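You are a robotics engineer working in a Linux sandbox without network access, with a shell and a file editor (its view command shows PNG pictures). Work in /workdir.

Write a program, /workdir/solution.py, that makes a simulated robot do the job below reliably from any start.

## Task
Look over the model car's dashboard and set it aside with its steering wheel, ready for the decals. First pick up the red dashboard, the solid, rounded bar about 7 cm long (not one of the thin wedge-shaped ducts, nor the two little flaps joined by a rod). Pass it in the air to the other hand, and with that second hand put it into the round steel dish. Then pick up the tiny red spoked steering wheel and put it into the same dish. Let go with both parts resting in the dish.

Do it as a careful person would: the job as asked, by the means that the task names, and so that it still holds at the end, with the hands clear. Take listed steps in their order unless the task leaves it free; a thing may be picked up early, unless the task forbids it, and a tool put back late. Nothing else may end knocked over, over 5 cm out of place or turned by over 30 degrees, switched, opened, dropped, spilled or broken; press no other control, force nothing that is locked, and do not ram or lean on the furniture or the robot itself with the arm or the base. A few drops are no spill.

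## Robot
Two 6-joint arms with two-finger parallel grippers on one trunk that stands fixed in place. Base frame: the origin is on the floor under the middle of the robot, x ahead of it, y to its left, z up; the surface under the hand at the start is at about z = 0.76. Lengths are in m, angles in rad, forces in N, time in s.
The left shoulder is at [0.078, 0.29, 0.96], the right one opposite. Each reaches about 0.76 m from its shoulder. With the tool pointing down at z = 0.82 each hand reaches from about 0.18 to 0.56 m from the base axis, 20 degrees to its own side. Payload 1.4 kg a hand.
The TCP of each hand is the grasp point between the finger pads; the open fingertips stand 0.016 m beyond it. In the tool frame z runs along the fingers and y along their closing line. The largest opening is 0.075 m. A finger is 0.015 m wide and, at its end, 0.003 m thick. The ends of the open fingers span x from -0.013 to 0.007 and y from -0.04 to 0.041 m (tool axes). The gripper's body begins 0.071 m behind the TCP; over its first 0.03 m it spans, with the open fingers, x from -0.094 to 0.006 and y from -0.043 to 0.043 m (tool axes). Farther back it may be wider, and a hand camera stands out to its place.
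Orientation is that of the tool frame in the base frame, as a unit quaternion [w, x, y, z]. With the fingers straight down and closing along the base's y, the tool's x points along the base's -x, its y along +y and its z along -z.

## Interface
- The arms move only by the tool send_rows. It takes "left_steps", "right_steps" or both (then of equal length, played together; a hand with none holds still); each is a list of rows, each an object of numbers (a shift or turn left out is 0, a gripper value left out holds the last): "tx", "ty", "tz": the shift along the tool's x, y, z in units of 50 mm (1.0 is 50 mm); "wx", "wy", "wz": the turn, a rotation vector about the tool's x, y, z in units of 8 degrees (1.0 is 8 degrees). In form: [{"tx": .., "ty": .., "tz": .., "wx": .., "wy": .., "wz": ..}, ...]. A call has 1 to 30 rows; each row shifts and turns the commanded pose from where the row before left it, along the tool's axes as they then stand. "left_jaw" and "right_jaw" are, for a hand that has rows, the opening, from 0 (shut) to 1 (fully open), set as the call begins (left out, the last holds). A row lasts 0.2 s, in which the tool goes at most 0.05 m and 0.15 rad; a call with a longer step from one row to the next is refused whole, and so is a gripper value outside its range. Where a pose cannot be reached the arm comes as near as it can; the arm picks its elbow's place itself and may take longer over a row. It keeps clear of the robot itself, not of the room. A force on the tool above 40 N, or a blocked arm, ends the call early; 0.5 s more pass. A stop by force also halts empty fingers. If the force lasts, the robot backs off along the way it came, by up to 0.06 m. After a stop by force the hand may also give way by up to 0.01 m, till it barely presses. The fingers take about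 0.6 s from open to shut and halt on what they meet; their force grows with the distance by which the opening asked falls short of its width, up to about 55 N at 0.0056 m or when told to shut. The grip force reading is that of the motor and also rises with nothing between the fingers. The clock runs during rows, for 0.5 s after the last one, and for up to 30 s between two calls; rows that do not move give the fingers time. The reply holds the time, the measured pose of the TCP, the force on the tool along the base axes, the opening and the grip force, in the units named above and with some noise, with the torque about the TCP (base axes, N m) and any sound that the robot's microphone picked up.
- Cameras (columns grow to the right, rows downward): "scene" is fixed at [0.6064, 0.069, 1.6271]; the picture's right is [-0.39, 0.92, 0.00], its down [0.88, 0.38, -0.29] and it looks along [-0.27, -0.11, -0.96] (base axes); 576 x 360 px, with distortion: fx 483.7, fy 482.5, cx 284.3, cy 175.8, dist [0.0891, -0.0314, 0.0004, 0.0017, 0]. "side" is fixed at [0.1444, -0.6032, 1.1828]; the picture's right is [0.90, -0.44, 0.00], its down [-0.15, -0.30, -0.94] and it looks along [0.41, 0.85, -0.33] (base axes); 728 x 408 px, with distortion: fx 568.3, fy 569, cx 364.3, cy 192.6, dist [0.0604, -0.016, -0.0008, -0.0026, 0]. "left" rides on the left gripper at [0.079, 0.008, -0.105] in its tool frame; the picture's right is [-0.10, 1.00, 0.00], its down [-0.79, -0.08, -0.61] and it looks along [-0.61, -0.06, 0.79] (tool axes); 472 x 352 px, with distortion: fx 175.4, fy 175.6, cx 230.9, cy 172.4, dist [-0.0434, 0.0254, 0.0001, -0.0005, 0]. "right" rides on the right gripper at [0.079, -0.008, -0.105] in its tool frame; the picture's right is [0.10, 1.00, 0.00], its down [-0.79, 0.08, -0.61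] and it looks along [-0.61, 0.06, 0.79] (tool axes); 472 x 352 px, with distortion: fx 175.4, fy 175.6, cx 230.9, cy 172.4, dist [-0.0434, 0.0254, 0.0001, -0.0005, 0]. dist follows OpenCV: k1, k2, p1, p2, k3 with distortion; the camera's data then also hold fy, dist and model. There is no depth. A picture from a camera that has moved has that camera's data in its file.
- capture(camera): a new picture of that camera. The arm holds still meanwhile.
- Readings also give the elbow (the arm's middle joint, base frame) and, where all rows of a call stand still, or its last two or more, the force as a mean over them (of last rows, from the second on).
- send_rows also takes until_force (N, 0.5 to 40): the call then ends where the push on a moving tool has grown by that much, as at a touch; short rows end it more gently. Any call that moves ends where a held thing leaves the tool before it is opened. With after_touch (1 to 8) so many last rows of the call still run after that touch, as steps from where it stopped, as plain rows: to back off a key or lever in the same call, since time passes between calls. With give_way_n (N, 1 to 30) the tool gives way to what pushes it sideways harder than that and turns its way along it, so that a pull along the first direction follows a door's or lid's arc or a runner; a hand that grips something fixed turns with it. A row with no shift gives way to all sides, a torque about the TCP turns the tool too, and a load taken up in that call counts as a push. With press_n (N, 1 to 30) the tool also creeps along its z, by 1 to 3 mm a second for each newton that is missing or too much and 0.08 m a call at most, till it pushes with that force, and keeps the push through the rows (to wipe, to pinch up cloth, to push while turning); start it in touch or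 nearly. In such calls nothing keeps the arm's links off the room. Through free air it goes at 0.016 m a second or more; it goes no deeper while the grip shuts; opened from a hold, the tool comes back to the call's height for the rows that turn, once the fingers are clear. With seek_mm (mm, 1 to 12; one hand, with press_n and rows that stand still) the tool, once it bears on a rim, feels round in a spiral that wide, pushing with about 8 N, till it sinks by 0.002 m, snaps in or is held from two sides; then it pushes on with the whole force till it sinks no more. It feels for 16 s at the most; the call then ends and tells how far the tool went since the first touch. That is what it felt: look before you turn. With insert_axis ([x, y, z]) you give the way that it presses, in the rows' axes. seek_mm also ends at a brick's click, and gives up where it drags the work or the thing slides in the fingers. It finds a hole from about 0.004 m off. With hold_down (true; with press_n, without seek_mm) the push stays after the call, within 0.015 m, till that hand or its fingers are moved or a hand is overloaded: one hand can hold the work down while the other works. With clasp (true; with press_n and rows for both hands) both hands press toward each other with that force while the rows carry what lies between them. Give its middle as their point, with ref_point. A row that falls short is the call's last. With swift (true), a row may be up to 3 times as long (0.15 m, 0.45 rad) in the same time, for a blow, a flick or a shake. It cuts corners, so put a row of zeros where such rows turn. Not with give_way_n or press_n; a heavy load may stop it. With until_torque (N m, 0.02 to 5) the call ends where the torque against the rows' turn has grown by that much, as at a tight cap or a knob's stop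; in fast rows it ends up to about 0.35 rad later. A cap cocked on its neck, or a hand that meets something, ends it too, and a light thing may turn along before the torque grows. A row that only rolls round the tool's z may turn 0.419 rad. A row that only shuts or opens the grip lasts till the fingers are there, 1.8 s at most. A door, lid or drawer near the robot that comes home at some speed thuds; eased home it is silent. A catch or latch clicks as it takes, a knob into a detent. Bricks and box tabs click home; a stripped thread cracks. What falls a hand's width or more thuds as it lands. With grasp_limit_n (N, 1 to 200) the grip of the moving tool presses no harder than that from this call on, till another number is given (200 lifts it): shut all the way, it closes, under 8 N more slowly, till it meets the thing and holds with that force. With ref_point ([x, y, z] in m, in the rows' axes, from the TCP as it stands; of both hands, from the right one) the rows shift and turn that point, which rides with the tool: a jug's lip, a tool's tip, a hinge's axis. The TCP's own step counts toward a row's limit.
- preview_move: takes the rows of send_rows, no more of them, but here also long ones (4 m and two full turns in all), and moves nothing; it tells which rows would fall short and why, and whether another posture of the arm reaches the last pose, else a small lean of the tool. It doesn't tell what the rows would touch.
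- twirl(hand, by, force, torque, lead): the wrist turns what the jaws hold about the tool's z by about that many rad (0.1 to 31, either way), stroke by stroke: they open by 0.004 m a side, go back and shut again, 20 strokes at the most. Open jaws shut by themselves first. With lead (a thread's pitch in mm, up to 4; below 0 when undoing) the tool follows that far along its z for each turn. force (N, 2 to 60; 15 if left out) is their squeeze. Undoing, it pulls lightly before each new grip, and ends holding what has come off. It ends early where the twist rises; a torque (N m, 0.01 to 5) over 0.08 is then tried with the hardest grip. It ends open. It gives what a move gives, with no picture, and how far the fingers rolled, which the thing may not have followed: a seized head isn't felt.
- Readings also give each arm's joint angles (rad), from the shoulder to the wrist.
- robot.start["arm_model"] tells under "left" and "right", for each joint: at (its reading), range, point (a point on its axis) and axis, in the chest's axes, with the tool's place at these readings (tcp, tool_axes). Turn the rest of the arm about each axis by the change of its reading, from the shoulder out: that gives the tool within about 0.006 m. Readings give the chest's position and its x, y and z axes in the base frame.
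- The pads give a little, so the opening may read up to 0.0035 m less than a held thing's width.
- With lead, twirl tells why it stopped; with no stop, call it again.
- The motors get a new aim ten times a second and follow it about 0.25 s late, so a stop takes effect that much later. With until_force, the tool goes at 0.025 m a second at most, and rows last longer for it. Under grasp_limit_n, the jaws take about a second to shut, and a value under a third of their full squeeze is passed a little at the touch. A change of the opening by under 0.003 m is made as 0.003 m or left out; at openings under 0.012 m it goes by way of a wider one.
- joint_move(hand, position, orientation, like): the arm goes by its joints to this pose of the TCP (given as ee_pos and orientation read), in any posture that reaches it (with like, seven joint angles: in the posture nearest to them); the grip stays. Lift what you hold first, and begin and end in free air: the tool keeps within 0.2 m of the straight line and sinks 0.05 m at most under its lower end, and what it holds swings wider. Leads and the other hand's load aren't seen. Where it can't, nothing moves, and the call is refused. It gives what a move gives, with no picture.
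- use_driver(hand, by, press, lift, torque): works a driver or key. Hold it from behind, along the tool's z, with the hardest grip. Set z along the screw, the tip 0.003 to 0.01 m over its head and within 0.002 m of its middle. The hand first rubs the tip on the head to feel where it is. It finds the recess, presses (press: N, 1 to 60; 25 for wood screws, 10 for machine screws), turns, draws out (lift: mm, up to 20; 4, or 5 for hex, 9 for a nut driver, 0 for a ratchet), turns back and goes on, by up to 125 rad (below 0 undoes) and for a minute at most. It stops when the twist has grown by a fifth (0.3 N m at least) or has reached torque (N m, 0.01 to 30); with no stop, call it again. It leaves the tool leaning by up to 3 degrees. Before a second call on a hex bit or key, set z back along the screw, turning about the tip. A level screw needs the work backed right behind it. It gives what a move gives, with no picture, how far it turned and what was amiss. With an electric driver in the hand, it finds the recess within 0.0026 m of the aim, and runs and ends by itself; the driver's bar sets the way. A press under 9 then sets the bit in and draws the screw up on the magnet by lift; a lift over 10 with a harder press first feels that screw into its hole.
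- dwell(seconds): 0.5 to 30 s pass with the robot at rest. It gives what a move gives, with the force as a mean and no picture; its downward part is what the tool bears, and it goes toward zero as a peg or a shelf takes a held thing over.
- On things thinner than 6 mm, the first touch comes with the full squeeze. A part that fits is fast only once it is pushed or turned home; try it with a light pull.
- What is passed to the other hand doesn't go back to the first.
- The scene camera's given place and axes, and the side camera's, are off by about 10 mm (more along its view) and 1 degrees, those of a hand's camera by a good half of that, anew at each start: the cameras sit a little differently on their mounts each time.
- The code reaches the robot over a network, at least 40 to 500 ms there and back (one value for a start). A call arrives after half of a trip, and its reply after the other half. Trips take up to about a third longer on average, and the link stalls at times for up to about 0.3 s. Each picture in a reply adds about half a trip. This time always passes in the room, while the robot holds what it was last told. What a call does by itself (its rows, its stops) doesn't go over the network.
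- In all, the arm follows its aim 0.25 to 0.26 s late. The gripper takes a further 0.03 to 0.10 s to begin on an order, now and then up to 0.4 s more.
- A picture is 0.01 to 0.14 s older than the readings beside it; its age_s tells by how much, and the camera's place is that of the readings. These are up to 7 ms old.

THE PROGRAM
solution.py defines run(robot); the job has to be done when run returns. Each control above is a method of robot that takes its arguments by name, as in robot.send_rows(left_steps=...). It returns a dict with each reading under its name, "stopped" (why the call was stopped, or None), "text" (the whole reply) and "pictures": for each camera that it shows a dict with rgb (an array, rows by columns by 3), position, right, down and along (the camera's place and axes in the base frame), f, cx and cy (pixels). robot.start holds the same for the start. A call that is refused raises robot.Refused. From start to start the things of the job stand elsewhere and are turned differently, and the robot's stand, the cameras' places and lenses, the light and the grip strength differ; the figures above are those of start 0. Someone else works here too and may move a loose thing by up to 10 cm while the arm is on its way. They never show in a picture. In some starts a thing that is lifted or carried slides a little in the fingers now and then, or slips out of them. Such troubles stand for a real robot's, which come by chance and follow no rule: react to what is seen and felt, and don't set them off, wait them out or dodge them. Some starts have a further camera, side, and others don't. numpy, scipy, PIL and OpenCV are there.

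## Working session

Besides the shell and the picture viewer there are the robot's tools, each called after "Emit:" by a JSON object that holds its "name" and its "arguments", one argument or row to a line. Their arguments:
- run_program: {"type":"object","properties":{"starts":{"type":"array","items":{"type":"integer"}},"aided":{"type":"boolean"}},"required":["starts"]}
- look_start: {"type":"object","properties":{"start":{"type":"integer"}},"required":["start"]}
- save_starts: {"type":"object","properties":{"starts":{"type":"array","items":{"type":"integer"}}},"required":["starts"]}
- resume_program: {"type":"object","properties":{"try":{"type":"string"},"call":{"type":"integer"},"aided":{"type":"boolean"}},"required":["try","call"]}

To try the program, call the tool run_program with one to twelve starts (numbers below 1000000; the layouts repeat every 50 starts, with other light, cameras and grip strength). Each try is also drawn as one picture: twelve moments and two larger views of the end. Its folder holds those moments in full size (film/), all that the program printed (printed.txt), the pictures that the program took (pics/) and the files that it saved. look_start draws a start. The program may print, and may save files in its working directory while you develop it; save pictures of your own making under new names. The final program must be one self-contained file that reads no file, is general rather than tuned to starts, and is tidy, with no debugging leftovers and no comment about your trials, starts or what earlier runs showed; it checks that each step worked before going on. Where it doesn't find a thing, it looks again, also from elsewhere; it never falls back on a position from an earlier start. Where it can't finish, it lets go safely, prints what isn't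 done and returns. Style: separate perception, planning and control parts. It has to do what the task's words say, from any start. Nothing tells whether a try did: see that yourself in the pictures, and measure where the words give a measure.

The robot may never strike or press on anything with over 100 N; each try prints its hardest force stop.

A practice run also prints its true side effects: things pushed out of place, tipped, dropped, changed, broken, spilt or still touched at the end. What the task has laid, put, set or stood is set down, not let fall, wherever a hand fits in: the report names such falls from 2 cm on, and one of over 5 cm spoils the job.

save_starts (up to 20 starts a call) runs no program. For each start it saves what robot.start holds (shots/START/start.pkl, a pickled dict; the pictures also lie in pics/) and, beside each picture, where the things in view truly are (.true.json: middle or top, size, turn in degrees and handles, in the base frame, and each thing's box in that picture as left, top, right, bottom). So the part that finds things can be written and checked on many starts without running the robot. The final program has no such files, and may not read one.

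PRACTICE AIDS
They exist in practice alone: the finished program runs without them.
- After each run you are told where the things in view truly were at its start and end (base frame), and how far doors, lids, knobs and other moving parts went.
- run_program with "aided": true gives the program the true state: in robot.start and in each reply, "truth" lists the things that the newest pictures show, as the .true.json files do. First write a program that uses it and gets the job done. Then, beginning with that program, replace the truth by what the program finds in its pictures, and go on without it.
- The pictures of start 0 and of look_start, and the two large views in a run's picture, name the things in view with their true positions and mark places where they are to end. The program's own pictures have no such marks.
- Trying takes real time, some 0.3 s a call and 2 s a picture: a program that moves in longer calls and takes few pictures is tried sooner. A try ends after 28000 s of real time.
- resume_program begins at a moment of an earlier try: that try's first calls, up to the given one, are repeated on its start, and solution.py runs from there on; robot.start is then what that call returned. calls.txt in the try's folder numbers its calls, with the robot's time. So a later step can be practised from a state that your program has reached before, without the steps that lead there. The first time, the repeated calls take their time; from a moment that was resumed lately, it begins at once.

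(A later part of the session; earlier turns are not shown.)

```bash
cd /workdir && cat src/4_control.py; cat dev/tail.py dev/build.sh
```

```text
# --------------------------------------------------------------------------------------------
# Control
# --------------------------------------------------------------------------------------------

class Hand:
    """Moves one arm and its gripper, and looks through its camera."""

    def __init__(self, robot, side):
        self.robot, self.side = robot, side
        self.outward = 1 if side == "left" else -1
        self.arm = Arm(robot.start, side)
        self.read(robot.start)
        self.aim = self.pose
        self.load = None
        self.first_shot = View(robot.capture(camera=side)["pictures"][side]), self.opening
        self.mount = self.stated_mount = inv(self.pose) @ self.first_shot[0].pose

    def read(self, reply):
        w, x, y, z = reply[f"{self.side}_orientation"]
        self.pose = pose_of(Rotation.from_quat([x, y, z, w]).as_matrix(), reply[f"{self.side}_ee_pos"])
        self.opening = reply[f"{self.side}_width"]

    def look(self):
        view = View(self.robot.capture(camera=self.side)["pictures"][self.side])
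        self.pose = view.pose @ inv(self.stated_mount)
        return view.ride_on(self.pose, self.mount, self.opening)

    def calibrate(self):
        """Find how the camera truly sits, from the fingers at two openings."""
        self.set_opening(0.025)
        second_shot = View(self.robot.capture(camera=self.side)["pictures"][self.side]), self.opening
        mount, quality = calibrate_mount(self.stated_mount, [self.first_shot, second_shot])
        if quality > 0.5:
            self.mount = mount

    def send(self, rows, **options):
        reply = self.robot.send_rows(**{f"{self.side}_steps": rows}, **options)
        self.read(reply)
        if reply["stopped"]:
            self.aim = self.pose
            raise Setback(reply["stopped"])

    def step_to(self, target):
        """Go straight to a pose, aiming each moving joint ahead by what friction holds it back."""
        path = self.arm.path(self.pose, target)
        lead = self.arm.solve(self.aim[None])[0][0] - path[0]
        aims = []
        for change, angles in zip(np.diff(path, axis=0), path[1:]):
            lead = lead + (np.sign(change) * JOINT_LAG - lead) * np.minimum(np.abs(change) / (2 * DEG), 1)
            aims.append(angles + lead)
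        rows = []
        for aim in self.arm.forward(np.array(aims))[0]:
            step = inv(self.aim) @ aim
            pieces = int(max(norm(step[:3, 3]) / 0.045, norm(rotation_vector(step)) / 0.14)) + 1
            move, twist = step[:3, 3] / pieces, rotation_vector(step) / pieces
            for _ in range(pieces):
                rows.append(dict(zip(("tx", "ty", "tz", "wx", "wy", "wz"), np.append(move / 0.05, twist / (8 * DEG)).tolist())))
                self.aim = self.aim @ shift(*move) @ turn(*twist)
        for first in range(0, len(rows), 27):
            self.send(rows[first:first + 27] + [{}] * 3)

    def move(self, target, tolerance=0.003):
        """Go straight to a pose and take up what friction and sag leave."""
        for _ in range(4):
            self.step_to(target)
            if norm((target - self.pose)[:3, 3]) < tolerance:
                break

    def rise(self, height):
        """Go straight up, if need be, till the fingertips are so high over the table."""
        short = TABLE_Z + height - apply(self.pose, fingertip_points(self.opening))[:, 2].min()
        if short > 0.004:
            self.move(shift(z=short) @ self.pose, 0.005)

    def travel(self, target, tolerance=0.003):
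        """Go to a pose over what lies on the table."""
        if not close_to(self.pose, target, 0.015, 20 * DEG):
            self.rise(CARRY_HEIGHT)
        self.move(target, tolerance)

    def creep(self, target, direction, beyond=0.0):
        """Go to a pose, or up to `beyond` it, in small steps along a direction. True if it touches on the way."""
        travelled = pushed = 0.0
        while pushed < (0.005 if travelled > 0.003 else 0.018):
            ahead = (target - self.pose)[:3, 3] @ direction
            if ahead + beyond < 0.0008:
                return False
            step, before = np.clip(ahead + beyond, 0.0015, 0.003), self.pose
            aside = 0 if pushed else 0.6 * ((target - before)[:3, 3] - ahead * direction)
            self.step_to(shift(*(step * direction + aside)) @ before)
            progress = (self.pose - before)[:3, 3] @ direction
            travelled += progress
            pushed = pushed + step - progress if progress < 0.35 * step else 0.0
        self.step_to(shift(*((0.003 - pushed) * direction)) @ self.pose)
        return True

    def set_opening(self, opening, **options):
        self.send([{}], **{f"{self.side}_jaw": float(min(opening / FULL_OPENING, 1))}, **options)

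    def grip(self, load):
        """Shut the fingers on a part; the steering wheel's thin rim gets less force than the bar."""
        self.set_opening(0.0, grasp_limit_n=DASHBOARD_GRIP if load.size[0] == DASHBOARD_LENGTH else WHEEL_GRIP)
        self.load = load
        if not self.holds():
            raise Setback("the fingers shut on nothing")

    def holds(self):
        if self.load:
            self.send([{}] * 2)
            if self.opening < 0.002:
                self.load = None
        return self.load is not None

    def release(self, gap, retreat):
        """Open by `gap` and draw back along the fingers."""
        self.load = None
        self.set_opening(self.opening + gap)
        self.move(self.pose @ shift(z=-retreat), 0.015)

    def park(self):
        self.travel(shift(0.25, 0.42 * self.outward, 0.95) @ turn(y=np.pi), 0.03)


class Job:
    """The steps of the task. Each can be begun again from wherever a setback has left things."""

    def __init__(self, robot):
        self.robot = robot
        self.hands = [Hand(robot, "left"), Hand(robot, "right")]
        self.first = self.second = self.dish = None
        self.passed = False

    def prepare(self):
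        for hand in self.hands:
            hand.calibrate()

    def overviews(self):
        """Views of the whole bench: from the fixed camera, then from the hands, then from the side."""
        for hand in self.hands:
            if not hand.load:
                hand.park()
        yield View(self.robot.capture(camera="scene")["pictures"]["scene"])
        for hand in self.hands:
            if not hand.load:
                hand.set_opening(FULL_OPENING)
                for x, y, heading in LOOKOUTS:
                    hand.travel(shift(x, y * hand.outward, TABLE_Z + 0.13) @ turn(z=heading * hand.outward)
                                @ turn(y=np.pi - 10 * DEG), 0.01)
                    yield hand.look()
                hand.park()
        if "side" in self.robot.start["pictures"]:
            yield View(self.robot.capture(camera="side")["pictures"]["side"])

    def search(self, finder, name):
        for view in self.overviews():
            for thing in finder(view, BENCH_MIDDLE, BENCH_RADIUS, 0.001):
                if min(norm(thing.centre - hand.arm.points[0, :2]) for hand in self.hands) < 0.72:
                    return thing
        raise Setback(f"the {name} was not found")

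    def pick_up(self, hand, part, finder, planner):
        """Close in on a part, looking again at each height, and lift it."""
        table, level = TABLE_Z, 0
        heights = (HOVER, 0.02, 0.0)
        grasp = planner(hand.arm, hand.pose, part, table, np.zeros((0, 2)))
        for _ in range(14):
            if grasp is None:
                raise Setback("the part is out of reach")
            if level < 2:
                hand.rise(0.015)
                hand.travel(shift(z=heights[level]) @ grasp.pose)
                hand.set_opening(grasp.opening if level else FULL_OPENING)
            elif hand.creep(grasp.pose, DOWN, beyond=0.02):
                table = apply(hand.pose, fingertip_points(hand.opening))[:, 2].min()
            else:
                raise Setback("the fingers did not reach the table")
            view, around = hand.look(), np.append(part.centre, table)
            found = finder(view, around, 0.16, 0.0005)
            if not found:
                if level == 0:
                    raise Setback("the part is no longer where it was seen")
                level = 0
                continue
            part = min(found, key=lambda other: norm(other.centre - part.centre))
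            if level == 0:
                grasp = planner(hand.arm, hand.pose, part, table, clutter_around(view, part, table))
            else:
                grasp = grasp.moved_to(part, table)
            if grasp is None or not close_to(hand.pose, grasp.pose, 0.015, 20 * DEG):
                level = 0
            elif level < 2:
                level += close_to(hand.pose, grasp.pose, 0.005, 10 * DEG) or level == 0
            elif np.all(np.abs((inv(hand.pose) @ grasp.pose)[:2, 3]) < (0.003, 0.005)):
                hand.grip(grasp.load)
                hand.rise(CARRY_HEIGHT + table - TABLE_Z)
                if not hand.holds():
                    raise Setback("the part slipped out")
                return
            else:
                level = 1
        raise Setback("the fingers could not be set around the part")

    def sight_handover(self, side):
        """Measure the held bar with both cameras; give the second hand's goal and its hold on the bar."""
        giver, taker = self.first, self.second
        giver_view, taker_view = giver.look(), taker.look()
        seen = locate_other_hand(giver_view, giver.pose, giver.opening, taker_view, taker.pose, taker.opening)
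        if seen is None:
            raise Setback("the hands do not see each other")
        taker_view.ride_on(seen, taker.mount, taker.opening)
        bar = measure_held_bar(giver.pose, (giver_view, taker_view))
        if bar is None:
            raise Setback("the dashboard's free end is not in view")
        giver.load = Load(bar[0], (DASHBOARD_LENGTH, bar[1], DASHBOARD_THICKNESS))
        hold = taking_pose(giver.load, side)
        return taker.pose @ inv(seen) @ giver.pose @ hold, Load(inv(hold) @ giver.load.pose, giver.load.size)

    def hand_over(self):
        giver, taker = self.first, self.second
        pose, side = plan_handover(giver.arm, taker.arm, giver.load)
        giver.travel(pose, 0.005)
        taker.set_opening(0.032)
        goal = giver.pose @ taking_pose(giver.load, side)
        for standoff in STANDOFFS:
            taker.move(goal @ shift(z=-standoff))
            goal, load = self.sight_handover(side)
        for _ in range(3):
            taker.creep(goal, goal[:3, 2])
            goal, load = self.sight_handover(side)
            if np.all(np.abs((inv(taker.pose) @ goal)[:3, 3]) < (0.004, 0.003, 0.003)):
                break
            taker.move(goal, 0.0015)
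        taker.grip(load)
        giver.release(0.016, 0.05)
        if not taker.holds():
            raise Setback("the dashboard fell during the handover")
        self.passed = True

    def sight_dish(self, hand):
        """Look at the dish from close by; give what lies in it, or None if it is no longer there."""
        view = hand.look()
        for dish in find_dishes(view, np.append(self.dish.centre, TABLE_Z), 0.1, 0.001, sureness=0.2):
            if norm(dish.centre - self.dish.centre) < 0.05:
                self.dish = dish
                return view
        return None

    def lay_in_dish(self, hand, contents):
        """Lower the held part into the dish beside its contents, given from its middle, and let go."""
        def plan():
            pose = plan_release(hand.arm, hand.pose, hand.load, hand.opening + RELEASE_GAP, self.dish,
                                self.dish.centre + contents)[0]
            if pose is None:
                raise Setback("the dish is out of reach")
            return pose

        target, lowered = plan(), False
        for _ in range(8):
            if lowered:
                hand.creep(target, DOWN, beyond=0.002)
            else:
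                hand.rise(0.03)
                hand.travel(shift(z=CARRY_HEIGHT - 0.005) @ target)
            if not hand.holds():
                raise Setback("the part slipped out")
            if self.sight_dish(hand) is None:
                self.dish = None
                raise Setback("the dish is no longer where it was seen")
            target = plan()
            aligned = close_to(hand.pose, target, 0.006, 15 * DEG)
            if aligned and lowered and (hand.pose - target)[2, 3] < 0.01:
                hand.release(RELEASE_GAP, 0.045)
                return
            lowered = aligned and not lowered
        raise Setback("the part could not be lowered into the dish")

    def inspect_dish(self, hand):
        """What lies in the dish, as points from its middle."""
        hand.set_opening(FULL_OPENING)
        view = self.sight_dish(hand)
        return red_in_dish(view, self.dish.rim) - self.dish.centre

    def choose_hands(self, part):
        """Let the hand pick first with which both the grasp and the other hand's reach to the dish are easiest."""
        def cost(hands):
            grasp = plan_dashboard_grasp(hands[0].arm, hands[0].pose, part, TABLE_Z, np.zeros((0, 2)))
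            if grasp is None:
                return np.inf
            load = Load(inv(taking_pose(grasp.load, hands[0].outward)) @ grasp.load.pose, grasp.load.size)
            return grasp.cost + plan_release(hands[1].arm, hands[1].pose, load, 0.015, self.dish, np.zeros((0, 2)))[1]

        self.first, self.second = min((self.hands, self.hands[::-1]), key=cost)

    def stow_dashboard(self):
        self.dish = self.dish or self.search(find_dishes, "dish")
        if not self.passed:
            if not (self.first and self.first.holds()):
                part = self.search(find_dashboards, "dashboard")
                if not self.first:
                    self.choose_hands(part)
                self.pick_up(self.first, part, find_dashboards, plan_dashboard_grasp)
            self.hand_over()
        self.first.park()
        if not self.second.holds():
            self.pick_up(self.second, self.search(find_dashboards, "dashboard"), find_dashboards,
                         partial(plan_dashboard_grasp, holds=CARRYING_HOLDS))
        self.lay_in_dish(self.second, np.zeros((0, 2)))
        self.contents = self.inspect_dish(self.second)

    def stow_wheel(self):
        hand = self.second
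        self.dish = self.dish or self.search(find_dishes, "dish")
        if not hand.holds():
            self.pick_up(hand, self.search(find_wheels, "steering wheel"), find_wheels, plan_wheel_grasp)
        self.lay_in_dish(hand, self.contents)
        self.inspect_dish(hand)


def run(robot):
    job = Job(robot)
    job.prepare()
    for step in (job.stow_dashboard, job.stow_wheel):
        for _ in range(3):
            try:
                step()
                break
            except (Setback, robot.Refused) as setback:
                print("setback:", setback)
        else:
            print("not done")
            break
    for hand in job.hands:
        hand.park()


import pickle as _pk, traceback as _tb, sys as _sys
np.set_printoptions(suppress=True,linewidth=220,precision=4)
def _say(*a): print(*a,file=open('trace.txt','a'))
def _fmt(x):
    if isinstance(x,np.ndarray) and x.shape==(4,4):
        e=Rotation.from_matrix(x[:3,:3]).as_euler('ZYX',degrees=True); return f'[{(x[:3,3]*1000).round(1)} ypr{e.round(0)}]'
    if isinstance(x,np.ndarray): return f'arr{x.shape}' if x.size>6 else str(x)
    if isinstance(x,RedPart): return f'Part({(x.centre*1000).round(1)} {np.degrees(np.arctan2(*x.axis[::-1])):.0f} L{x.length*1000:.0f} mis{x.dashboard_misfit():.1f} {x.whole})'
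    if isinstance(x,(list,tuple)): return '('+', '.join(map(_fmt,x))+')'
    if isinstance(x,(Grasp,Load,Dish)): return type(x).__name__+_fmt(list(vars(x).values()))
    if isinstance(x,float): return f'{x:.4f}'
    return str(x)[:40]
def _wrap(f):
    def g(*a,**k):
        r=f(*a,**k); _say('   ',f.__name__,_fmt(r)); return r
    g.__name__=f.__name__
    return g
for _n in 'find_dashboards find_wheels find_dishes calibrate_mount locate_other_hand measure_held_bar plan_dashboard_grasp plan_wheel_grasp plan_handover plan_release clutter_around red_in_dish dish_contents slide_in_fingers'.split():
    if _n in globals(): globals()[_n]=_wrap(globals()[_n])
class _Log:
    def __init__(s,r): s.r=r; s.L=[('start',{},r.start)]; s.start=r.start; s.Refused=r.Refused
    def __getattr__(s,n):
        f=getattr(s.r,n)
        def g(**k):
            o=f(**k); s.L.append((n,k,o)); st='>'.join(x.name for x in _tb.extract_stack()[-7:-1] if x.name not in('send','step_to','stow_dashboard','stow_wheel','move','_run','run','<module>','main'))
            if n=='send_rows':
                h='left' if 'left_steps' in k else 'right'; w,x,y,z=o[h+'_orientation']
                _say(len(s.L)-1,o['time'],st[-45:],h[0],len(k[h+'_steps']),_fmt(pose_of(Rotation.from_quat([x,y,z,w]).as_matrix(),o[h+'_ee_pos'])),'F',o[h+'_contact_force'],'w',round(o[h+'_width']*1000,1),'g',o[h+'_grip_force'],o['stopped'] or '',o.get('sound',''))
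            else: _say(len(s.L)-1,n,k,[(t['name'][-9:],t['centre'],t.get('yaw'),t.get('tilt')) for t in o.get('truth',[]) if t['name'] in('red dashboard','red steering wheel','steel parts dish')])
            return o
        return g
_run=run
def run(robot):
    r=_Log(robot)
    try: _run(r)
    finally: _pk.dump(r.L,open('log.pkl','wb'))
cd /workdir; cat src/[1-4]_*.py > solution.py; [ "$1" = final ] || cat dev/tail.py >> solution.py; python -c "exec(open('solution.py').read())"
```

```bash
cd /workdir && ls runs runs/* | head -80; ls dev; for f in runs/006*/*/trace.txt runs/006*/trace.txt; do echo == $f; cut -c1-210 $f | head -90; break; done
```

```text
runs:
002_start0
003_start0
003_start3
003_start7
004_start16
004_start4
004_start6
005_start0
006_start0
006_start1
006_start4

runs/002_start0:
calls.txt
film
film.png
log.pkl
pics
printed.txt
solution.py

runs/003_start0:
calls.txt
film
film.png
log.pkl
pics
printed.txt
solution.py

runs/003_start3:
calls.txt
film
film.png
log.pkl
pics
printed.txt
solution.py

runs/003_start7:
calls.txt
film
film.png
log.pkl
pics
printed.txt
solution.py

runs/004_start16:
calls.txt
film
film.png
log.pkl
pics
printed.txt
solution.py
trace.txt

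runs/004_start4:
calls.txt
film
film.png
log.pkl
pics
printed.txt
solution.py
trace.txt

runs/004_start6:
calls.txt
film
film.png
log.pkl
pics
printed.txt
solution.py
trace.txt

runs/005_start0:
ba.py
ba2.py
base.py
build.sh
close.py
crop.py
crops.py
e1.py
e2.py
e3.py
fing.pkl
fing.py
fing2.py
geo.py
ho.py
lag.py
m.png
m2.png
mont.py
pnp0.py
red.py
summ.py
t1.py
t2.py
t3.py
t4.py
t5.py
t6.py
t7.py
t8.py
tail.py
== runs/006*/*/trace.txtcut: 'runs/006*/*/trace.txt': No such file or directory
```

View /workdir/start0/pics/000_scene.png

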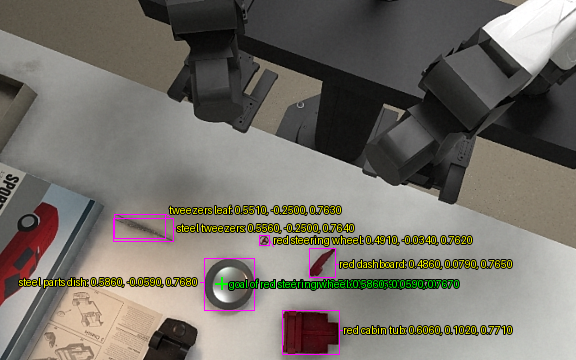

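```bash
cd /workdir && cut -c1-200 runs/006_start4/trace.txt | head -120; cat runs/006_start4/printed.txt
```

```text
1 capture {'camera': 'left'} [('dashboard', [0.424, 0.111, 0.765], -141.0, 0), ('arts dish', [0.521, -0.079, 0.768], -6.0, 0), ('ing wheel', [0.344, -0.167, 0.762], -22.0, 0)]
2 capture {'camera': 'right'} [('dashboard', [0.424, 0.111, 0.765], -141.0, 0), ('arts dish', [0.521, -0.079, 0.768], -6.0, 0), ('ing wheel', [0.344, -0.167, 0.762], -22.0, 0)]
3 2.5 prepare>calibrate>set_opening l 1 [[278.1 440.8 992.8] ypr[-180.    0.  179.]] F [0.1, -0.4, 0.6] w 25.2 g 0.1  
4 capture {'camera': 'left'} [('dashboard', [0.424, 0.111, 0.765], -141.0, 0), ('arts dish', [0.521, -0.079, 0.768], -6.0, 0), ('ing wheel', [0.344, -0.167, 0.762], -22.0, 0)]
    calibrate_mount ([[  76.5    6.1 -106.9] ypr[ 95.   1. -37.]], 0.9709)
5 4.6 prepare>calibrate>set_opening r 1 [[ 286.8 -168.9 1019.9] ypr[ 180.   -1. -180.]] F [0.4, 0.2, -0.4] w 24.9 g 0.1  
6 capture {'camera': 'right'} [('dashboard', [0.424, 0.111, 0.765], -141.0, 0), ('arts dish', [0.521, -0.079, 0.768], -6.0, 0), ('ing wheel', [0.344, -0.167, 0.762], -22.0, 0)]
    calibrate_mount ([[  77.5  -10.9 -102.4] ypr[ 84.   1. -37.]], 0.9476)
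7 8.8 overviews>park>travel l 13 [[249.8 421.  950.7] ypr[180.  -0. 180.]] F [3.0, 1.2, 0.7] w 25.2 g 0.0  
8 15.5 overviews>park>travel r 29 [[ 248.7 -420.4  949.5] ypr[-180.   -0.  180.]] F [-0.2, 0.7, 0.5] w 24.9 g 0.0  
9 capture {'camera': 'scene'} [('dashboard', [0.424, 0.111, 0.765], -141.0, 0), ('arts dish', [0.521, -0.079, 0.768], -6.0, 0), ('ing wheel', [0.344, -0.167, 0.762], -22.0, 0)]
    find_dishes (Dish([ 0.5046 -0.077   0.7997]))
10 18.3 overviews>park>travel l 5 [[249.9 419.6 950.4] ypr[-180.    0. -180.]] F [2.4, 0.7, 1.1] w 25.2 g 0.0  
11 20.2 overviews>park>travel r 5 [[ 250.  -420.8  949.2] ypr[ 180.   -0. -180.]] F [1.6, -1.6, 1.4] w 24.9 g 0.1  
12 capture {'camera': 'scene'} [('dashboard', [0.424, 0.111, 0.765], -141.0, 0), ('arts dish', [0.521, -0.079, 0.768], -6.0, 0), ('ing wheel', [0.344, -0.167, 0.762], -22.0, 0)]
    find_dashboards (Part([415.9 103.6] -141 L65 mis1.1 True))
    plan_dashboard_grasp Grasp([[416.4 102.1 776. ] ypr[-141.    0. -180.]], 0.0359, Load([[-0.5  0.  13. ] ypr[0. 0. 0.]], (0.0670, 0.0139, 0.0080)), 1.0000, [0.4168 0.1025 0.76  ], 0.0000)
    plan_release ([[497.6 -55.1 803.5] ypr[ -78.    5. -160.]], 4.9305)
    plan_dashboard_grasp Grasp([[414.2 100.4 777.1] ypr[-141.   20. -180.]], 0.0359, Load([[ 1.2  0.  13. ] ypr[ 0. 20.  0.]], (0.0670, 0.0139, 0.0080)), 2.5363, [0.4168 0.1025 0.76  ], 0.0000)
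    plan_release ([[488.2 -90.8 803.1] ypr[ 48.   5. 155.]], 4.7876)
    plan_dashboard_grasp Grasp([[416.4 102.1 776. ] ypr[-141.    0. -180.]], 0.0359, Load([[-0.5  0.  13. ] ypr[0. 0. 0.]], (0.0670, 0.0139, 0.0080)), 1.0000, [0.4168 0.1025 0.76  ], 0.0000)
13 28.7 pick_up>travel l 30 [[392.3 139.8 848.5] ypr[-146.   -0. -180.]] F [-3.5, 3.0, 0.1] w 25.2 g 0.1  
14 31.7 pick_up>travel l 11 [[414.3 101.6 834.9] ypr[-141.   -0. -180.]] F [-4.1, 2.9, 1.0] w 25.2 g 0.2  
15 33.2 pick_up>set_opening l 1 [[414.6 101.3 834.9] ypr[-140.   -0.  180.]] F [-3.4, 1.9, 0.5] w 74.8 g 0.0  
16 capture {'camera': 'left'} [('dashboard', [0.424, 0.111, 0.765], -141.0, 0), ('arts dish', [0.521, -0.079, 0.768], -6.0, 0), ('ing wheel', [0.344, -0.167, 0.762], -22.0, 0)]
    find_dashboards (Part([419.6 106.2] -141 L65 mis0.9 True))
    clutter_around []
    plan_dashboard_grasp Grasp([[420.2 104.6 776. ] ypr[-141.    0.  180.]], 0.0355, Load([[-0.5  0.  13. ] ypr[0. 0. 0.]], (0.0670, 0.0135, 0.0080)), 0.0246, [0.4206 0.105  0.76  ], 0.0000)
17 36.6 pick_up>travel l 9 [[422.  102.7 797.5] ypr[-141.    0. -180.]] F [-0.2, -0.3, 1.6] w 74.8 g 0.0  
18 38.5 pick_up>travel l 5 [[419.2 104.2 794.8] ypr[-141.   -0.  180.]] F [0.4, -0.1, 0.4] w 74.8 g 0.0  
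19 40.0 pick_up>set_opening l 1 [[419.  104.3 794.7] ypr[-141.   -0.  180.]] F [-1.9, 1.5, 0.7] w 35.8 g 0.1  
20 capture {'camera': 'left'} [('dashboard', [0.424, 0.111, 0.765], -141.0, 0), ('arts dish', [0.521, -0.079, 0.768], -6.0, 0), ('ing wheel', [0.344, -0.167, 0.762], -22.0, 0)]
    find_dashboards (Part([421.4 109.3] -141 L64 mis1.2 True), Part([547.6  66.5] 157 L68 mis8.8 False))
21 42.6 pick_up>creep l 6 [[418.9 106.6 791.1] ypr[-141.   -0.  180.]] F [-3.4, -0.6, 1.4] w 35.8 g 0.0  
22 44.5 pick_up>creep l 5 [[419.6 108.2 788.6] ypr[-141.   -0.  179.]] F [-2.8, 0.2, 0.4] w 35.8 g 0.0  
23 46.4 pick_up>creep l 5 [[420.8 108.4 784. ] ypr[-141.   -0.  179.]] F [-4.6, 1.7, 1.0] w 35.8 g 0.0  
24 48.2 pick_up>creep l 5 [[421.5 108.3 780.9] ypr[-141.   -0.  179.]] F [-3.3, 0.4, 1.2] w 35.8 g 0.2  
25 50.1 pick_up>creep l 5 [[422.7 107.8 779.7] ypr[-141.   -0.  180.]] F [-2.1, 1.4, 1.3] w 35.8 g 0.1  
26 51.9 pick_up>creep l 5 [[424.1 107.  778. ] ypr[-141.    0. -180.]] F [0.0, 0.3, 1.6] w 35.8 g 0.1  
27 54.0 pick_up>creep l 6 [[424.  107.1 777.1] ypr[-141.   -0. -180.]] F [2.7, -2.5, 3.6] w 35.8 g 0.1  
28 55.9 pick_up>creep l 5 [[424.1 107.2 777. ] ypr[-141.   -0. -180.]] F [3.3, -1.8, 4.0] w 35.8 g 0.1  
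29 57.7 pick_up>creep l 5 [[424.1 107.3 776.9] ypr[-141.   -0. -180.]] F [3.2, -1.4, 6.8] w 35.8 g 0.1  
30 59.8 pick_up>creep l 6 [[423.9 107.1 777.3] ypr[-141.   -0. -180.]] F [0.2, -0.4, 2.1] w 35.8 g 0.0  
31 capture {'camera': 'left'} [('dashboard', [0.424, 0.111, 0.765], -141.0, 0), ('arts dish', [0.521, -0.079, 0.768], -6.0, 0), ('ing wheel', [0.344, -0.167, 0.762], -22.0, 0)]
    find_dashboards (Part([420.9 109.7] -141 L64 mis1.3 True), Part([546.9  64.4] 156 L70 mis5.1 False))
32 63.1 pick_up>grip>set_opening l 1 [[423.1 108.5 777.2] ypr[-141.   -0. -180.]] F [2.2, -1.6, 1.7] w 14.3 g 16.2  
33 64.4 pick_up>grip>holds l 2 [[423.1 108.5 777.1] ypr[-141.   -0. -180.]] F [1.0, -1.6, 2.8] w 14.3 g 16.1  
34 67.1 pick_up>rise l 9 [[420.8 110.1 811.4] ypr[-141.   -0.  179.]] F [-0.5, 0.4, -1.5] w 14.3 g 17.1  
35 69.2 pick_up>rise l 6 [[422.3 108.7 816.9] ypr[-141.   -0.  180.]] F [-0.2, 0.1, -1.6] w 14.3 g 16.6  
36 70.4 pick_up>holds l 2 [[422.4 108.6 817. ] ypr[-141.   -0.  180.]] F [0.0, -0.3, -2.5] w 14.3 g 17.0  
    plan_handover ([[414.2  48.2 844.2] ypr[ 150.    0. -135.]], 1.0000)
37 77.4 hand_over>travel l 30 [[413.2  50.6 842.5] ypr[ 151.   -2. -136.]] F [-6.3, 1.0, -0.8] w 14.0 g 16.0  
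38 79.5 hand_over>travel l 6 [[413.5  48.9 842.8] ypr[ 150.   -0. -135.]] F [-4.8, 1.7, 0.7] w 14.0 g 16.3  
39 80.6 hand_over>set_opening r 1 [[ 249.7 -420.4  948.9] ypr[180.  -0. 180.]] F [-1.2, 0.1, 1.1] w 31.9 g 0.1  
40 87.6 hand_over r 30 [[339.3 -84.1 891.6] ypr[ -60.    9. -146.]] F [-0.9, -2.5, 1.2] w 31.9 g 0.1  
41 91.4 hand_over r 15 [[363.    9.4 877.2] ypr[ -30.    0. -136.]] F [-1.4, -3.4, 0.2] w 31.9 g 0.1  
42 93.4 hand_over r 6 [[365.1  13.1 881.4] ypr[ -30.    0. -134.]] F [0.6, -0.9, 0.9] w 31.9 g 0.0  
43 capture {'camera': 'left'} [('dashboard', [0.413, 0.041, 0.829], 149.0, 43), ('arts dish', [0.521, -0.079, 0.768], -6.0, 0), ('ing wheel', [0.344, -0.167, 0.762], -22.0, 0)]
44 capture {'camera': 'right'} [('dashboard', [0.413, 0.041, 0.829], 148.0, 43), ('arts dish', [0.521, -0.079, 0.768], -6.0, 0), ('ing wheel', [0.344, -0.167, 0.762], -22.0, 0)]
    locate_other_hand [[358.5  29.8 902. ] ypr[ -28.   -5. -134.]]
    measure_held_bar ([[-1.9 -0.9 12.7] ypr[8. 6. 1.]], 0.0093)
45 98.3 hand_over r 12 [[375.4  17.8 837.9] ypr[ -41.    4. -137.]] F [-0.9, -2.5, 1.5] w 31.9 g 0.0  
46 100.2 hand_over r 5 [[376.1  18.  838.5] ypr[ -41.    4. -137.]] F [-0.9, -1.5, 0.7] w 31.9 g 0.0  
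47 capture {'camera': 'left'} [('dashboard', [0.413, 0.041, 0.828], 148.0, 43), ('arts dish', [0.521, -0.079, 0.768], -6.0, 0), ('ing wheel', [0.344, -0.167, 0.762], -22.0, 0)]
48 capture {'camera': 'right'} [('dashboard', [0.413, 0.041, 0.828], 148.0, 43), ('arts dish', [0.521, -0.079, 0.768], -6.0, 0), ('ing wheel', [0.344, -0.167, 0.762], -22.0, 0)]
    locate_other_hand [[369.2  33.  858.3] ypr[ -39.   -1. -134.]]
    measure_held_bar ([[-1.6 -1.1 13.1] ypr[9. 6. 1.]], 0.0090)
49 103.8 hand_over>creep r 6 [[379.9  20.9 840.5] ypr[ -41.    4. -137.]] F [-2.2, -1.5, 1.4] w 31.9 g 0.0  
50 105.9 hand_over>creep r 6 [[380.5  21.3 837.6] ypr[ -41.    4. -137.]] F [-2.1, -1.9, 0.9] w 31.9 g 0.1  
51 107.9 hand_over>creep r 6 [[382.   23.1 834.7] ypr[ -41.    3. -137.]] F [-2.3, -2.5, 2.1] w 31.9 g 0.1  
52 110.0 hand_over>creep r 6 [[383.8  24.9 833. ] ypr[ -41.    3. -137.]] F [-2.3, -2.8, 1.6] w 31.9 g 0.1  
53 112.1 hand_over>creep r 6 [[384.3  25.9 831.4] ypr[ -41.    4. -138.]] F [-2.4, -1.9, 1.6] w 31.9 g 0.1  
54 114.2 hand_over>creep r 6 [[386.1  27.4 828.4] ypr[ -41.    3. -138.]] F [-2.6, -2.5, 2.6] w 31.9 g 0.1  
55 116.3 hand_over>creep r 6 [[389.2  31.  827.8] ypr[ -41.    3. -138.]] F [-2.5, -2.2, 0.9] w 31.9 g 0.1  
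56 118.3 hand_over>creep r 6 [[389.2  31.  823.2] ypr[ -41.    3. -138.]] F [-1.5, -2.9, 1.4] w 31.9 g 0.1  
57 120.5 hand_over>creep r 6 [[390.6  33.9 821.9] ypr[ -41.    3. -138.]] F [-2.1, -2.0, 1.6] w 31.9 g 0.1  
58 122.6 hand_over>creep r 6 [[392.7  35.2 818.5] ypr[ -41.    3. -138.]] F [-2.6, -2.1, 1.4] w 31.9 g 0.0  
59 capture {'camera': 'left'} [('dashboard', [0.413, 0.041, 0.828], 148.0, 43), ('arts dish', [0.521, -0.079, 0.768], -6.0, 0), ('ing wheel', [0.344, -0.167, 0.762], -22.0, 0)]
60 capture {'camera': 'right'} [('dashboard', [0.413, 0.041, 0.828], 148.0, 43), ('arts dish', [0.521, -0.079, 0.768], -6.0, 0), ('ing wheel', [0.344, -0.167, 0.762], -22.0, 0)]
    locate_other_hand [[384.9  50.1 837.5] ypr[ -39.   -1. -135.]]
    measure_held_bar None
61 125.4 holds l 2 [[414.   48.4 842.5] ypr[ 150.   -0. -135.]] F [-1.8, 1.1, 0.2] w 12.9 g 17.2  
    plan_handover ([[412.7  48.  845.2] ypr[ 151.   -0. -145.]], 1.0000)
62 128.7 hand_over>travel l 11 [[411.4  48.  842.8] ypr[ 151.   -1. -145.]] F [5.3, -2.3, -0.6] w 12.9 g 16.9  
63 129.7 hand_over>set_opening r 1 [[393.   35.5 818.6] ypr[ -41.    3. -138.]] F [-2.2, -1.7, 1.4] w 31.9 g 0.1  
64 134.0 hand_over r 16 [[354.2  12.9 872.5] ypr[ -40.    0. -125.]] F [2.0, 2.4, -2.4] w 31.9 g 0.0  
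65 capture {'camera': 'left'} [('dashboard', [0.412, 0.043, 0.828], 150.0, 33), ('arts dish', [0.521, -0.079, 0.768], -6.0, 0), ('ing wheel', [0.344, -0.167, 0.762], -22.0, 0)]
66 capture {'camera': 'right'} [('dashboard', [0.412, 0.043, 0.828], 150.0, 33), ('arts dish', [0.521, -0.079, 0.768], -6.0, 0), ('ing wheel', [0.344, -0.167, 0.762], -22.0, 0)]
    locate_other_hand [[344.9  27.3 893.9] ypr[ -39.   -4. -124.]]
    measure_held_bar ([[-2.6 -0.8 13.2] ypr[7. 6. 1.]], 0.0093)
67 138.6 hand_over r 11 [[374.1  17.6 830.4] ypr[ -39.    6. -127.]] F [-2.2, -1.1, 1.5] w 31.9 g 0.2  
68 140.4 hand_over r 5 [[376.5  17.2 831.6] ypr[ -39.    6. -127.]] F [-1.1, -0.1, -0.6] w 31.9 g 0.0  
69 capture {'camera': 'left'} [('dashboard', [0.412, 0.043, 0.829], 150.0, 33), ('arts dish', [0.521, -0.079, 0.768], -6.0, 0), ('ing wheel', [0.344, -0.167, 0.762], -22.0, 0)]
70 capture {'camera': 'right'} [('dashboard', [0.412, 0.043, 0.829], 150.0, 33), ('arts dish', [0.521, -0.079, 0.768], -6.0, 0), ('ing wheel', [0.344, -0.167, 0.762], -22.0, 0)]
    locate_other_hand [[366.4  30.6 852.6] ypr[ -39.    1. -124.]]
    measure_held_bar ([[-1.4 -1.2 13. ] ypr[9. 6. 1.]], 0.0092)
71 144.0 hand_over>creep r 6 [[381.6  21.4 836.7] ypr[ -40.    6. -126.]] F [-2.5, -0.4, 1.0] w 31.9 g 0.0  
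72 146.0 hand_over>creep r 6 [[381.9  19.9 830.6] ypr[ -40.    6. -127.]] F [-3.1, -1.6, 2.1] w 31.9 g 0.0  
73 148.1 hand_over>creep r 6 [[384.   23.5 830.3] ypr[ -40.    6. -127.]] F [-2.3, -1.6, 3.0] w 31.9 g 0.0  
74 150.2 hand_over>creep r 6 [[385.1  25.9 827.9] ypr[ -40.    6. -127.]] F [-2.3, -2.5, 2.3] w 31.9 g 0.0  
75 152.3 hand_over>creep r 6 [[385.4  26.2 824.5] ypr[ -40.    6. -127.]] F [-1.1, -1.4, 1.5] w 31.9 g 0.1  
76 154.4 hand_over>creep r 6 [[386.8  28.5 823.4] ypr[ -40.    6. -127.]] F [-1.1, -2.1, 1.8] w 31.9 g 0.1  
77 156.4 hand_over>creep r 6 [[388.3  29.5 821.2] ypr[ -40.    6. -127.]] F [-1.7, -1.7, 0.9] w 31.9 g 0.0  
78 158.5 hand_over>creep r 6 [[389.9  32.5 819.7] ypr[ -40.    6. -127.]] F [-0.9, -1.4, 1.3] w 31.9 g 0.2  
79 160.6 hand_over>creep r 6 [[391.5  33.8 818. ] ypr[ -39.    6. -127.]] F [-1.1, -1.6, 1.5] w 31.9 g 0.2  
80 162.6 hand_over>creep r 6 [[393.1  36.7 816.4] ypr[ -39.    6. -127.]] F [-1.2, -1.7, 1.9] w 31.9 g 0.0  
81 capture {'camera': 'left'} [('dashboard', [0.412, 0.043, 0.829], 150.0, 33), ('arts dish', [0.521, -0.079, 0.768], -6.0, 0), ('ing wheel', [0.344, -0.167, 0.762], -22.0, 0)]
82 capture {'camera': 'right'} [('dashboard', [0.412, 0.043, 0.829], 150.0, 33), ('arts dish', [0.521, -0.079, 0.768], -6.0, 0), ('ing wheel', [0.344, -0.167, 0.762], -22.0, 0)]
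    locate_other_hand [[385.   47.9 836.5] ypr[ -39.    1. -124.]]
    measure_held_bar None
83 165.3 holds l 2 [[411.2  47.8 844.3] ypr[ 151.   -0. -145.]] F [3.4, 0.0, -0.2] w 12.9 g 16.9  
    plan_handover ([[412.9  48.  845.1] ypr[ 151.   -0. -145.]], 1.0000)
84 167.3 hand_over>travel l 5 [[411.8  47.7 844. ] ypr[ 151.   -0. -145.]] F [2.8, -1.2, -1.0] w 12.9 g 17.0  
85 168.4 hand_over>set_opening r 1 [[393.2  37.  816.5] ypr[ -40.    6. -127.]] F [-1.7, -2.4, 1.7] w 31.9 g 0.0  
86 172.0 hand_over r 14 [[354.1  14.  874.5] ypr[ -40.    0. -125.]] F [3.2, 1.2, -0.9] w 31.9 g 0.0  
87 capture {'camera': 'left'} [('dashboard', [0.412, 0.042, 0.83], 150.0, 33), ('arts dish', [0.521, -0.079, 0.768], -6.0, 0), ('ing wheel', [0.344, -0.167, 0.762], -22.0, 0)]
88 capture {'camera': 'right'} [('dashboard', [0.412, 0.042, 0.83], 150.0, 32), ('arts dish', [0.521, -0.079, 0.768], -6.0, 0), ('ing wheel', [0.344, -0.167, 0.762], -22.0, 0)]
    locate_other_hand [[345.   28.9 896.1] ypr[ -39.   -4. -123.]]
    measure_held_bar ([[-1.9 -0.9 13.1] ypr[8. 6. 1.]], 0.0094)
89 176.9 hand_over r 11 [[373.6  15.7 830.5] ypr[ -40.    5. -127.]] F [-1.7, -1.0, 2.5] w 31.9 g 0.1  
setback: the dashboard's free end is not in view
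setback: the dashboard's free end is not in view
setback: the dashboard's free end is not in view
not done
```

```bash
cd /workdir && cat dev/fing.py | head -30; cat dev/mont.py dev/crop.py dev/lag.py; ls runs/006_start4/pics runs/006_start1/pics
```

```text
import sys,glob; sys.path.insert(0,'dev')
from base import *
from mont import mont
from scipy.optimize import least_squares
from scipy.ndimage import map_coordinates, gaussian_filter
K=np.array([[175.4,0,230.9],[0,175.6,172.4],[0,0,1]]); DI=np.array([-0.0434,0.0254,0.0001,-0.0005,0])
def proj(Q):
    x=Q[...,0]/Q[...,2];y=Q[...,1]/Q[...,2];r=x*x+y*y;k=1+DI[0]*r+DI[1]*r*r
    return np.stack([K[0,0]*(x*k+2*DI[2]*x*y+DI[3]*(r+2*x*x))+K[0,2],K[1,1]*(y*k+DI[2]*(r+2*y*y)+2*DI[3]*x*y)+K[1,2]],-1)
def pics(f):
    L=pickle.load(open(f,'rb')); o=None
    for n,k,r in L:
        if 'time' in r: o=r
        for c,p in r.get('pictures',{}).items(): yield c,p,o,r.get('truth')
def mount(p,o,h):
    R=qm(o[h+'_orientation']); return R.T@(p['position']-o[h+'_ee_pos']),R.T@np.stack([p['right'],p['down'],p['along']],1)
if __name__=='__main__':
    for c,p,o,_ in pics('runs/003_start0/log.pkl'):
        if c in('left','right'):
            t,R=mount(p,o,c); print(c,t*1000,R[:,0],R[:,2],o[c+'_width'])
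    ims=[]
    for s in (0,7):
        P=[(c,p,o) for c,p,o,_ in pics(f'runs/003_start{s}/log.pkl') if c=='left']
        for c,p,o in (P[1],P[-3]):
            im=p['rgb'][140:300,90:400,::-1]; im=(255*(im/255.)**0.6).astype(np.uint8)
            ims.append(cv2.resize(im,None,fx=3,fy=3,interpolation=cv2.INTER_CUBIC))
    cv2.imwrite('dev/m.png',mont(ims,2))
import sys,cv2,numpy as np
def mont(ims,cols,labels=None):
    h=max(i.shape[0] for i in ims); w=max(i.shape[1] for i in ims)
    rows=(len(ims)+cols-1)//cols
    M=np.zeros((rows*h,cols*w,3),np.uint8)
    for k,i in enumerate(ims):
        i=i.copy()
        if labels: cv2.putText(i,str(labels[k]),(3,14),cv2.FONT_HERSHEY_SIMPLEX,0.5,(0,255,255),1)
        M[k//cols*h:k//cols*h+i.shape[0],k%cols*w:k%cols*w+i.shape[1]]=i
    return M
if __name__=='__main__':
    out=sys.argv[1]; cols=int(sys.argv[2]); sc=float(sys.argv[3]); fs=sys.argv[4:]
    ims=[cv2.resize(cv2.imread(f),None,fx=sc,fy=sc,interpolation=cv2.INTER_CUBIC if sc>1 else cv2.INTER_AREA) for f in fs]
    cv2.imwrite(out,mont(ims,cols,[f.replace('shots/','').replace('pics/','').replace('.png','')[-28:] for f in fs]))
import sys,cv2,numpy as np; sys.path.insert(0,'dev')
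from mont import mont
x0,y0,x1,y1,k,cols=map(int,sys.argv[1:7]); fs=sys.argv[7:]
ims=[cv2.resize((255*(cv2.imread(f)[y0:y1,x0:x1]/255.)**0.75).astype(np.uint8),None,fx=k,fy=k,interpolation=cv2.INTER_CUBIC) for f in fs]
cv2.imwrite('dev/m.png',mont(ims,cols,[f.replace('runs/','').replace('pics/','').replace('.png','') for f in fs]))
import sys,pickle
exec(open('solution.py').read()); _say=lambda *a:None
def tool(o,h):
    w,x,y,z=o[h+'_orientation']; return pose_of(Rotation.from_quat([x,y,z,w]).as_matrix(),o[h+'_ee_pos'])
def series(f,h):
    L=pickle.load(open(f+'/log.pkl','rb')); d=L[0][2]; A=Arm(d,h); A.limits[2,0]-=18*DEG
    aim=tool(d,h); C=[aim];M=[aim];I=[0]
    for i,(n,k,o) in enumerate(L):
        if n!='send_rows' or h+'_steps' not in k: continue
        for r in k[h+'_steps']: aim=aim@shift(*[r.get(a,0)*.05 for a in('tx','ty','tz')])@turn(*[r.get(a,0)*8*DEG for a in('wx','wy','wz')])
        if o['stopped']: aim=tool(o,h)
        C.append(aim);M.append(tool(o,h));I.append(i)
    (qc,mc),(qm,mm)=A.solve(np.array(C)),A.solve(np.array(M))
    return np.degrees(qc),np.degrees(qm),I,(mc>=0)&(mm>=0)
if __name__=='__main__':
    qc,qm,I,ok=series(sys.argv[1],sys.argv[2])
    for j in range(1,min(len(I),int(sys.argv[3]))): print(I[j],'dcmd',(qc[j]-qc[j-1]).round(1),'dq',(qm[j]-qm[j-1]).round(1),'lag',(qc[j]-qm[j]).round(2),'' if ok[j] else 'X')
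runs/006_start1/pics:
000_left.json
000_left.png
000_right.json
000_right.png
000_scene.json
000_scene.png
000_side.json
000_side.png
001_left.json
001_left.png
002_right.json
002_right.png
004_left.json
004_left.png
006_right.json
006_right.png
012_scene.json
012_scene.png
015_scene.json
015_scene.png
020_left.json
020_left.png
024_left.json
024_left.png
033_left.json
033_left.png
039_left.json
039_left.png
044_left.json
044_left.png
061_left.json
061_left.png
076_left.json
076_left.png
077_right.json
077_right.png
079_left.json
079_left.png
080_right.json
080_right.png
094_left.json
094_left.png
095_right.json
095_right.png
105_left.json
105_left.png
106_right.json
106_right.png
108_left.json
108_left.png
109_right.json
109_right.png
125_left.json
125_left.png
126_right.json
126_right.png
131_left.json
131_left.png
132_right.json
132_right.png
135_left.json
135_left.png
136_right.json
136_right.png
150_left.json
150_left.png
151_right.json
151_right.png

runs/006_start4/pics:
000_left.json
000_left.png
000_right.json
000_right.png
000_scene.json
000_scene.png
000_side.json
000_side.png
001_left.json
001_left.png
002_right.json
002_right.png
004_left.json
004_left.png
006_right.json
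006_right.png
011_scene.json
011_scene.png
014_scene.json
014_scene.png
019_left.json
019_left.png
024_left.json
024_left.png
039_left.json
039_left.png
055_left.json
055_left.png
056_right.json
056_right.png
060_left.json
060_left.png
061_right.json
061_right.png
075_left.json
075_left.png
076_right.json
076_right.png
083_left.json
083_left.png
084_right.json
084_right.png
087_left.json
087_left.png
088_right.json
088_right.png
102_left.json
102_left.png
103_right.json
103_right.png
109_left.json
109_left.png
110_right.json
110_right.png
114_left.json
114_left.png
115_right.json
115_right.png
128_left.json
128_left.png
129_right.json
129_right.png
```

```bash
cd /workdir && R=runs/006_start4/pics; python dev/crop.py 100 80 380 300 2 2 $R/055_left.png $R/056_right.png $R/060_left.png $R/061_right.png $R/075_left.png $R/076_right.png
```

```text
(no output)
```

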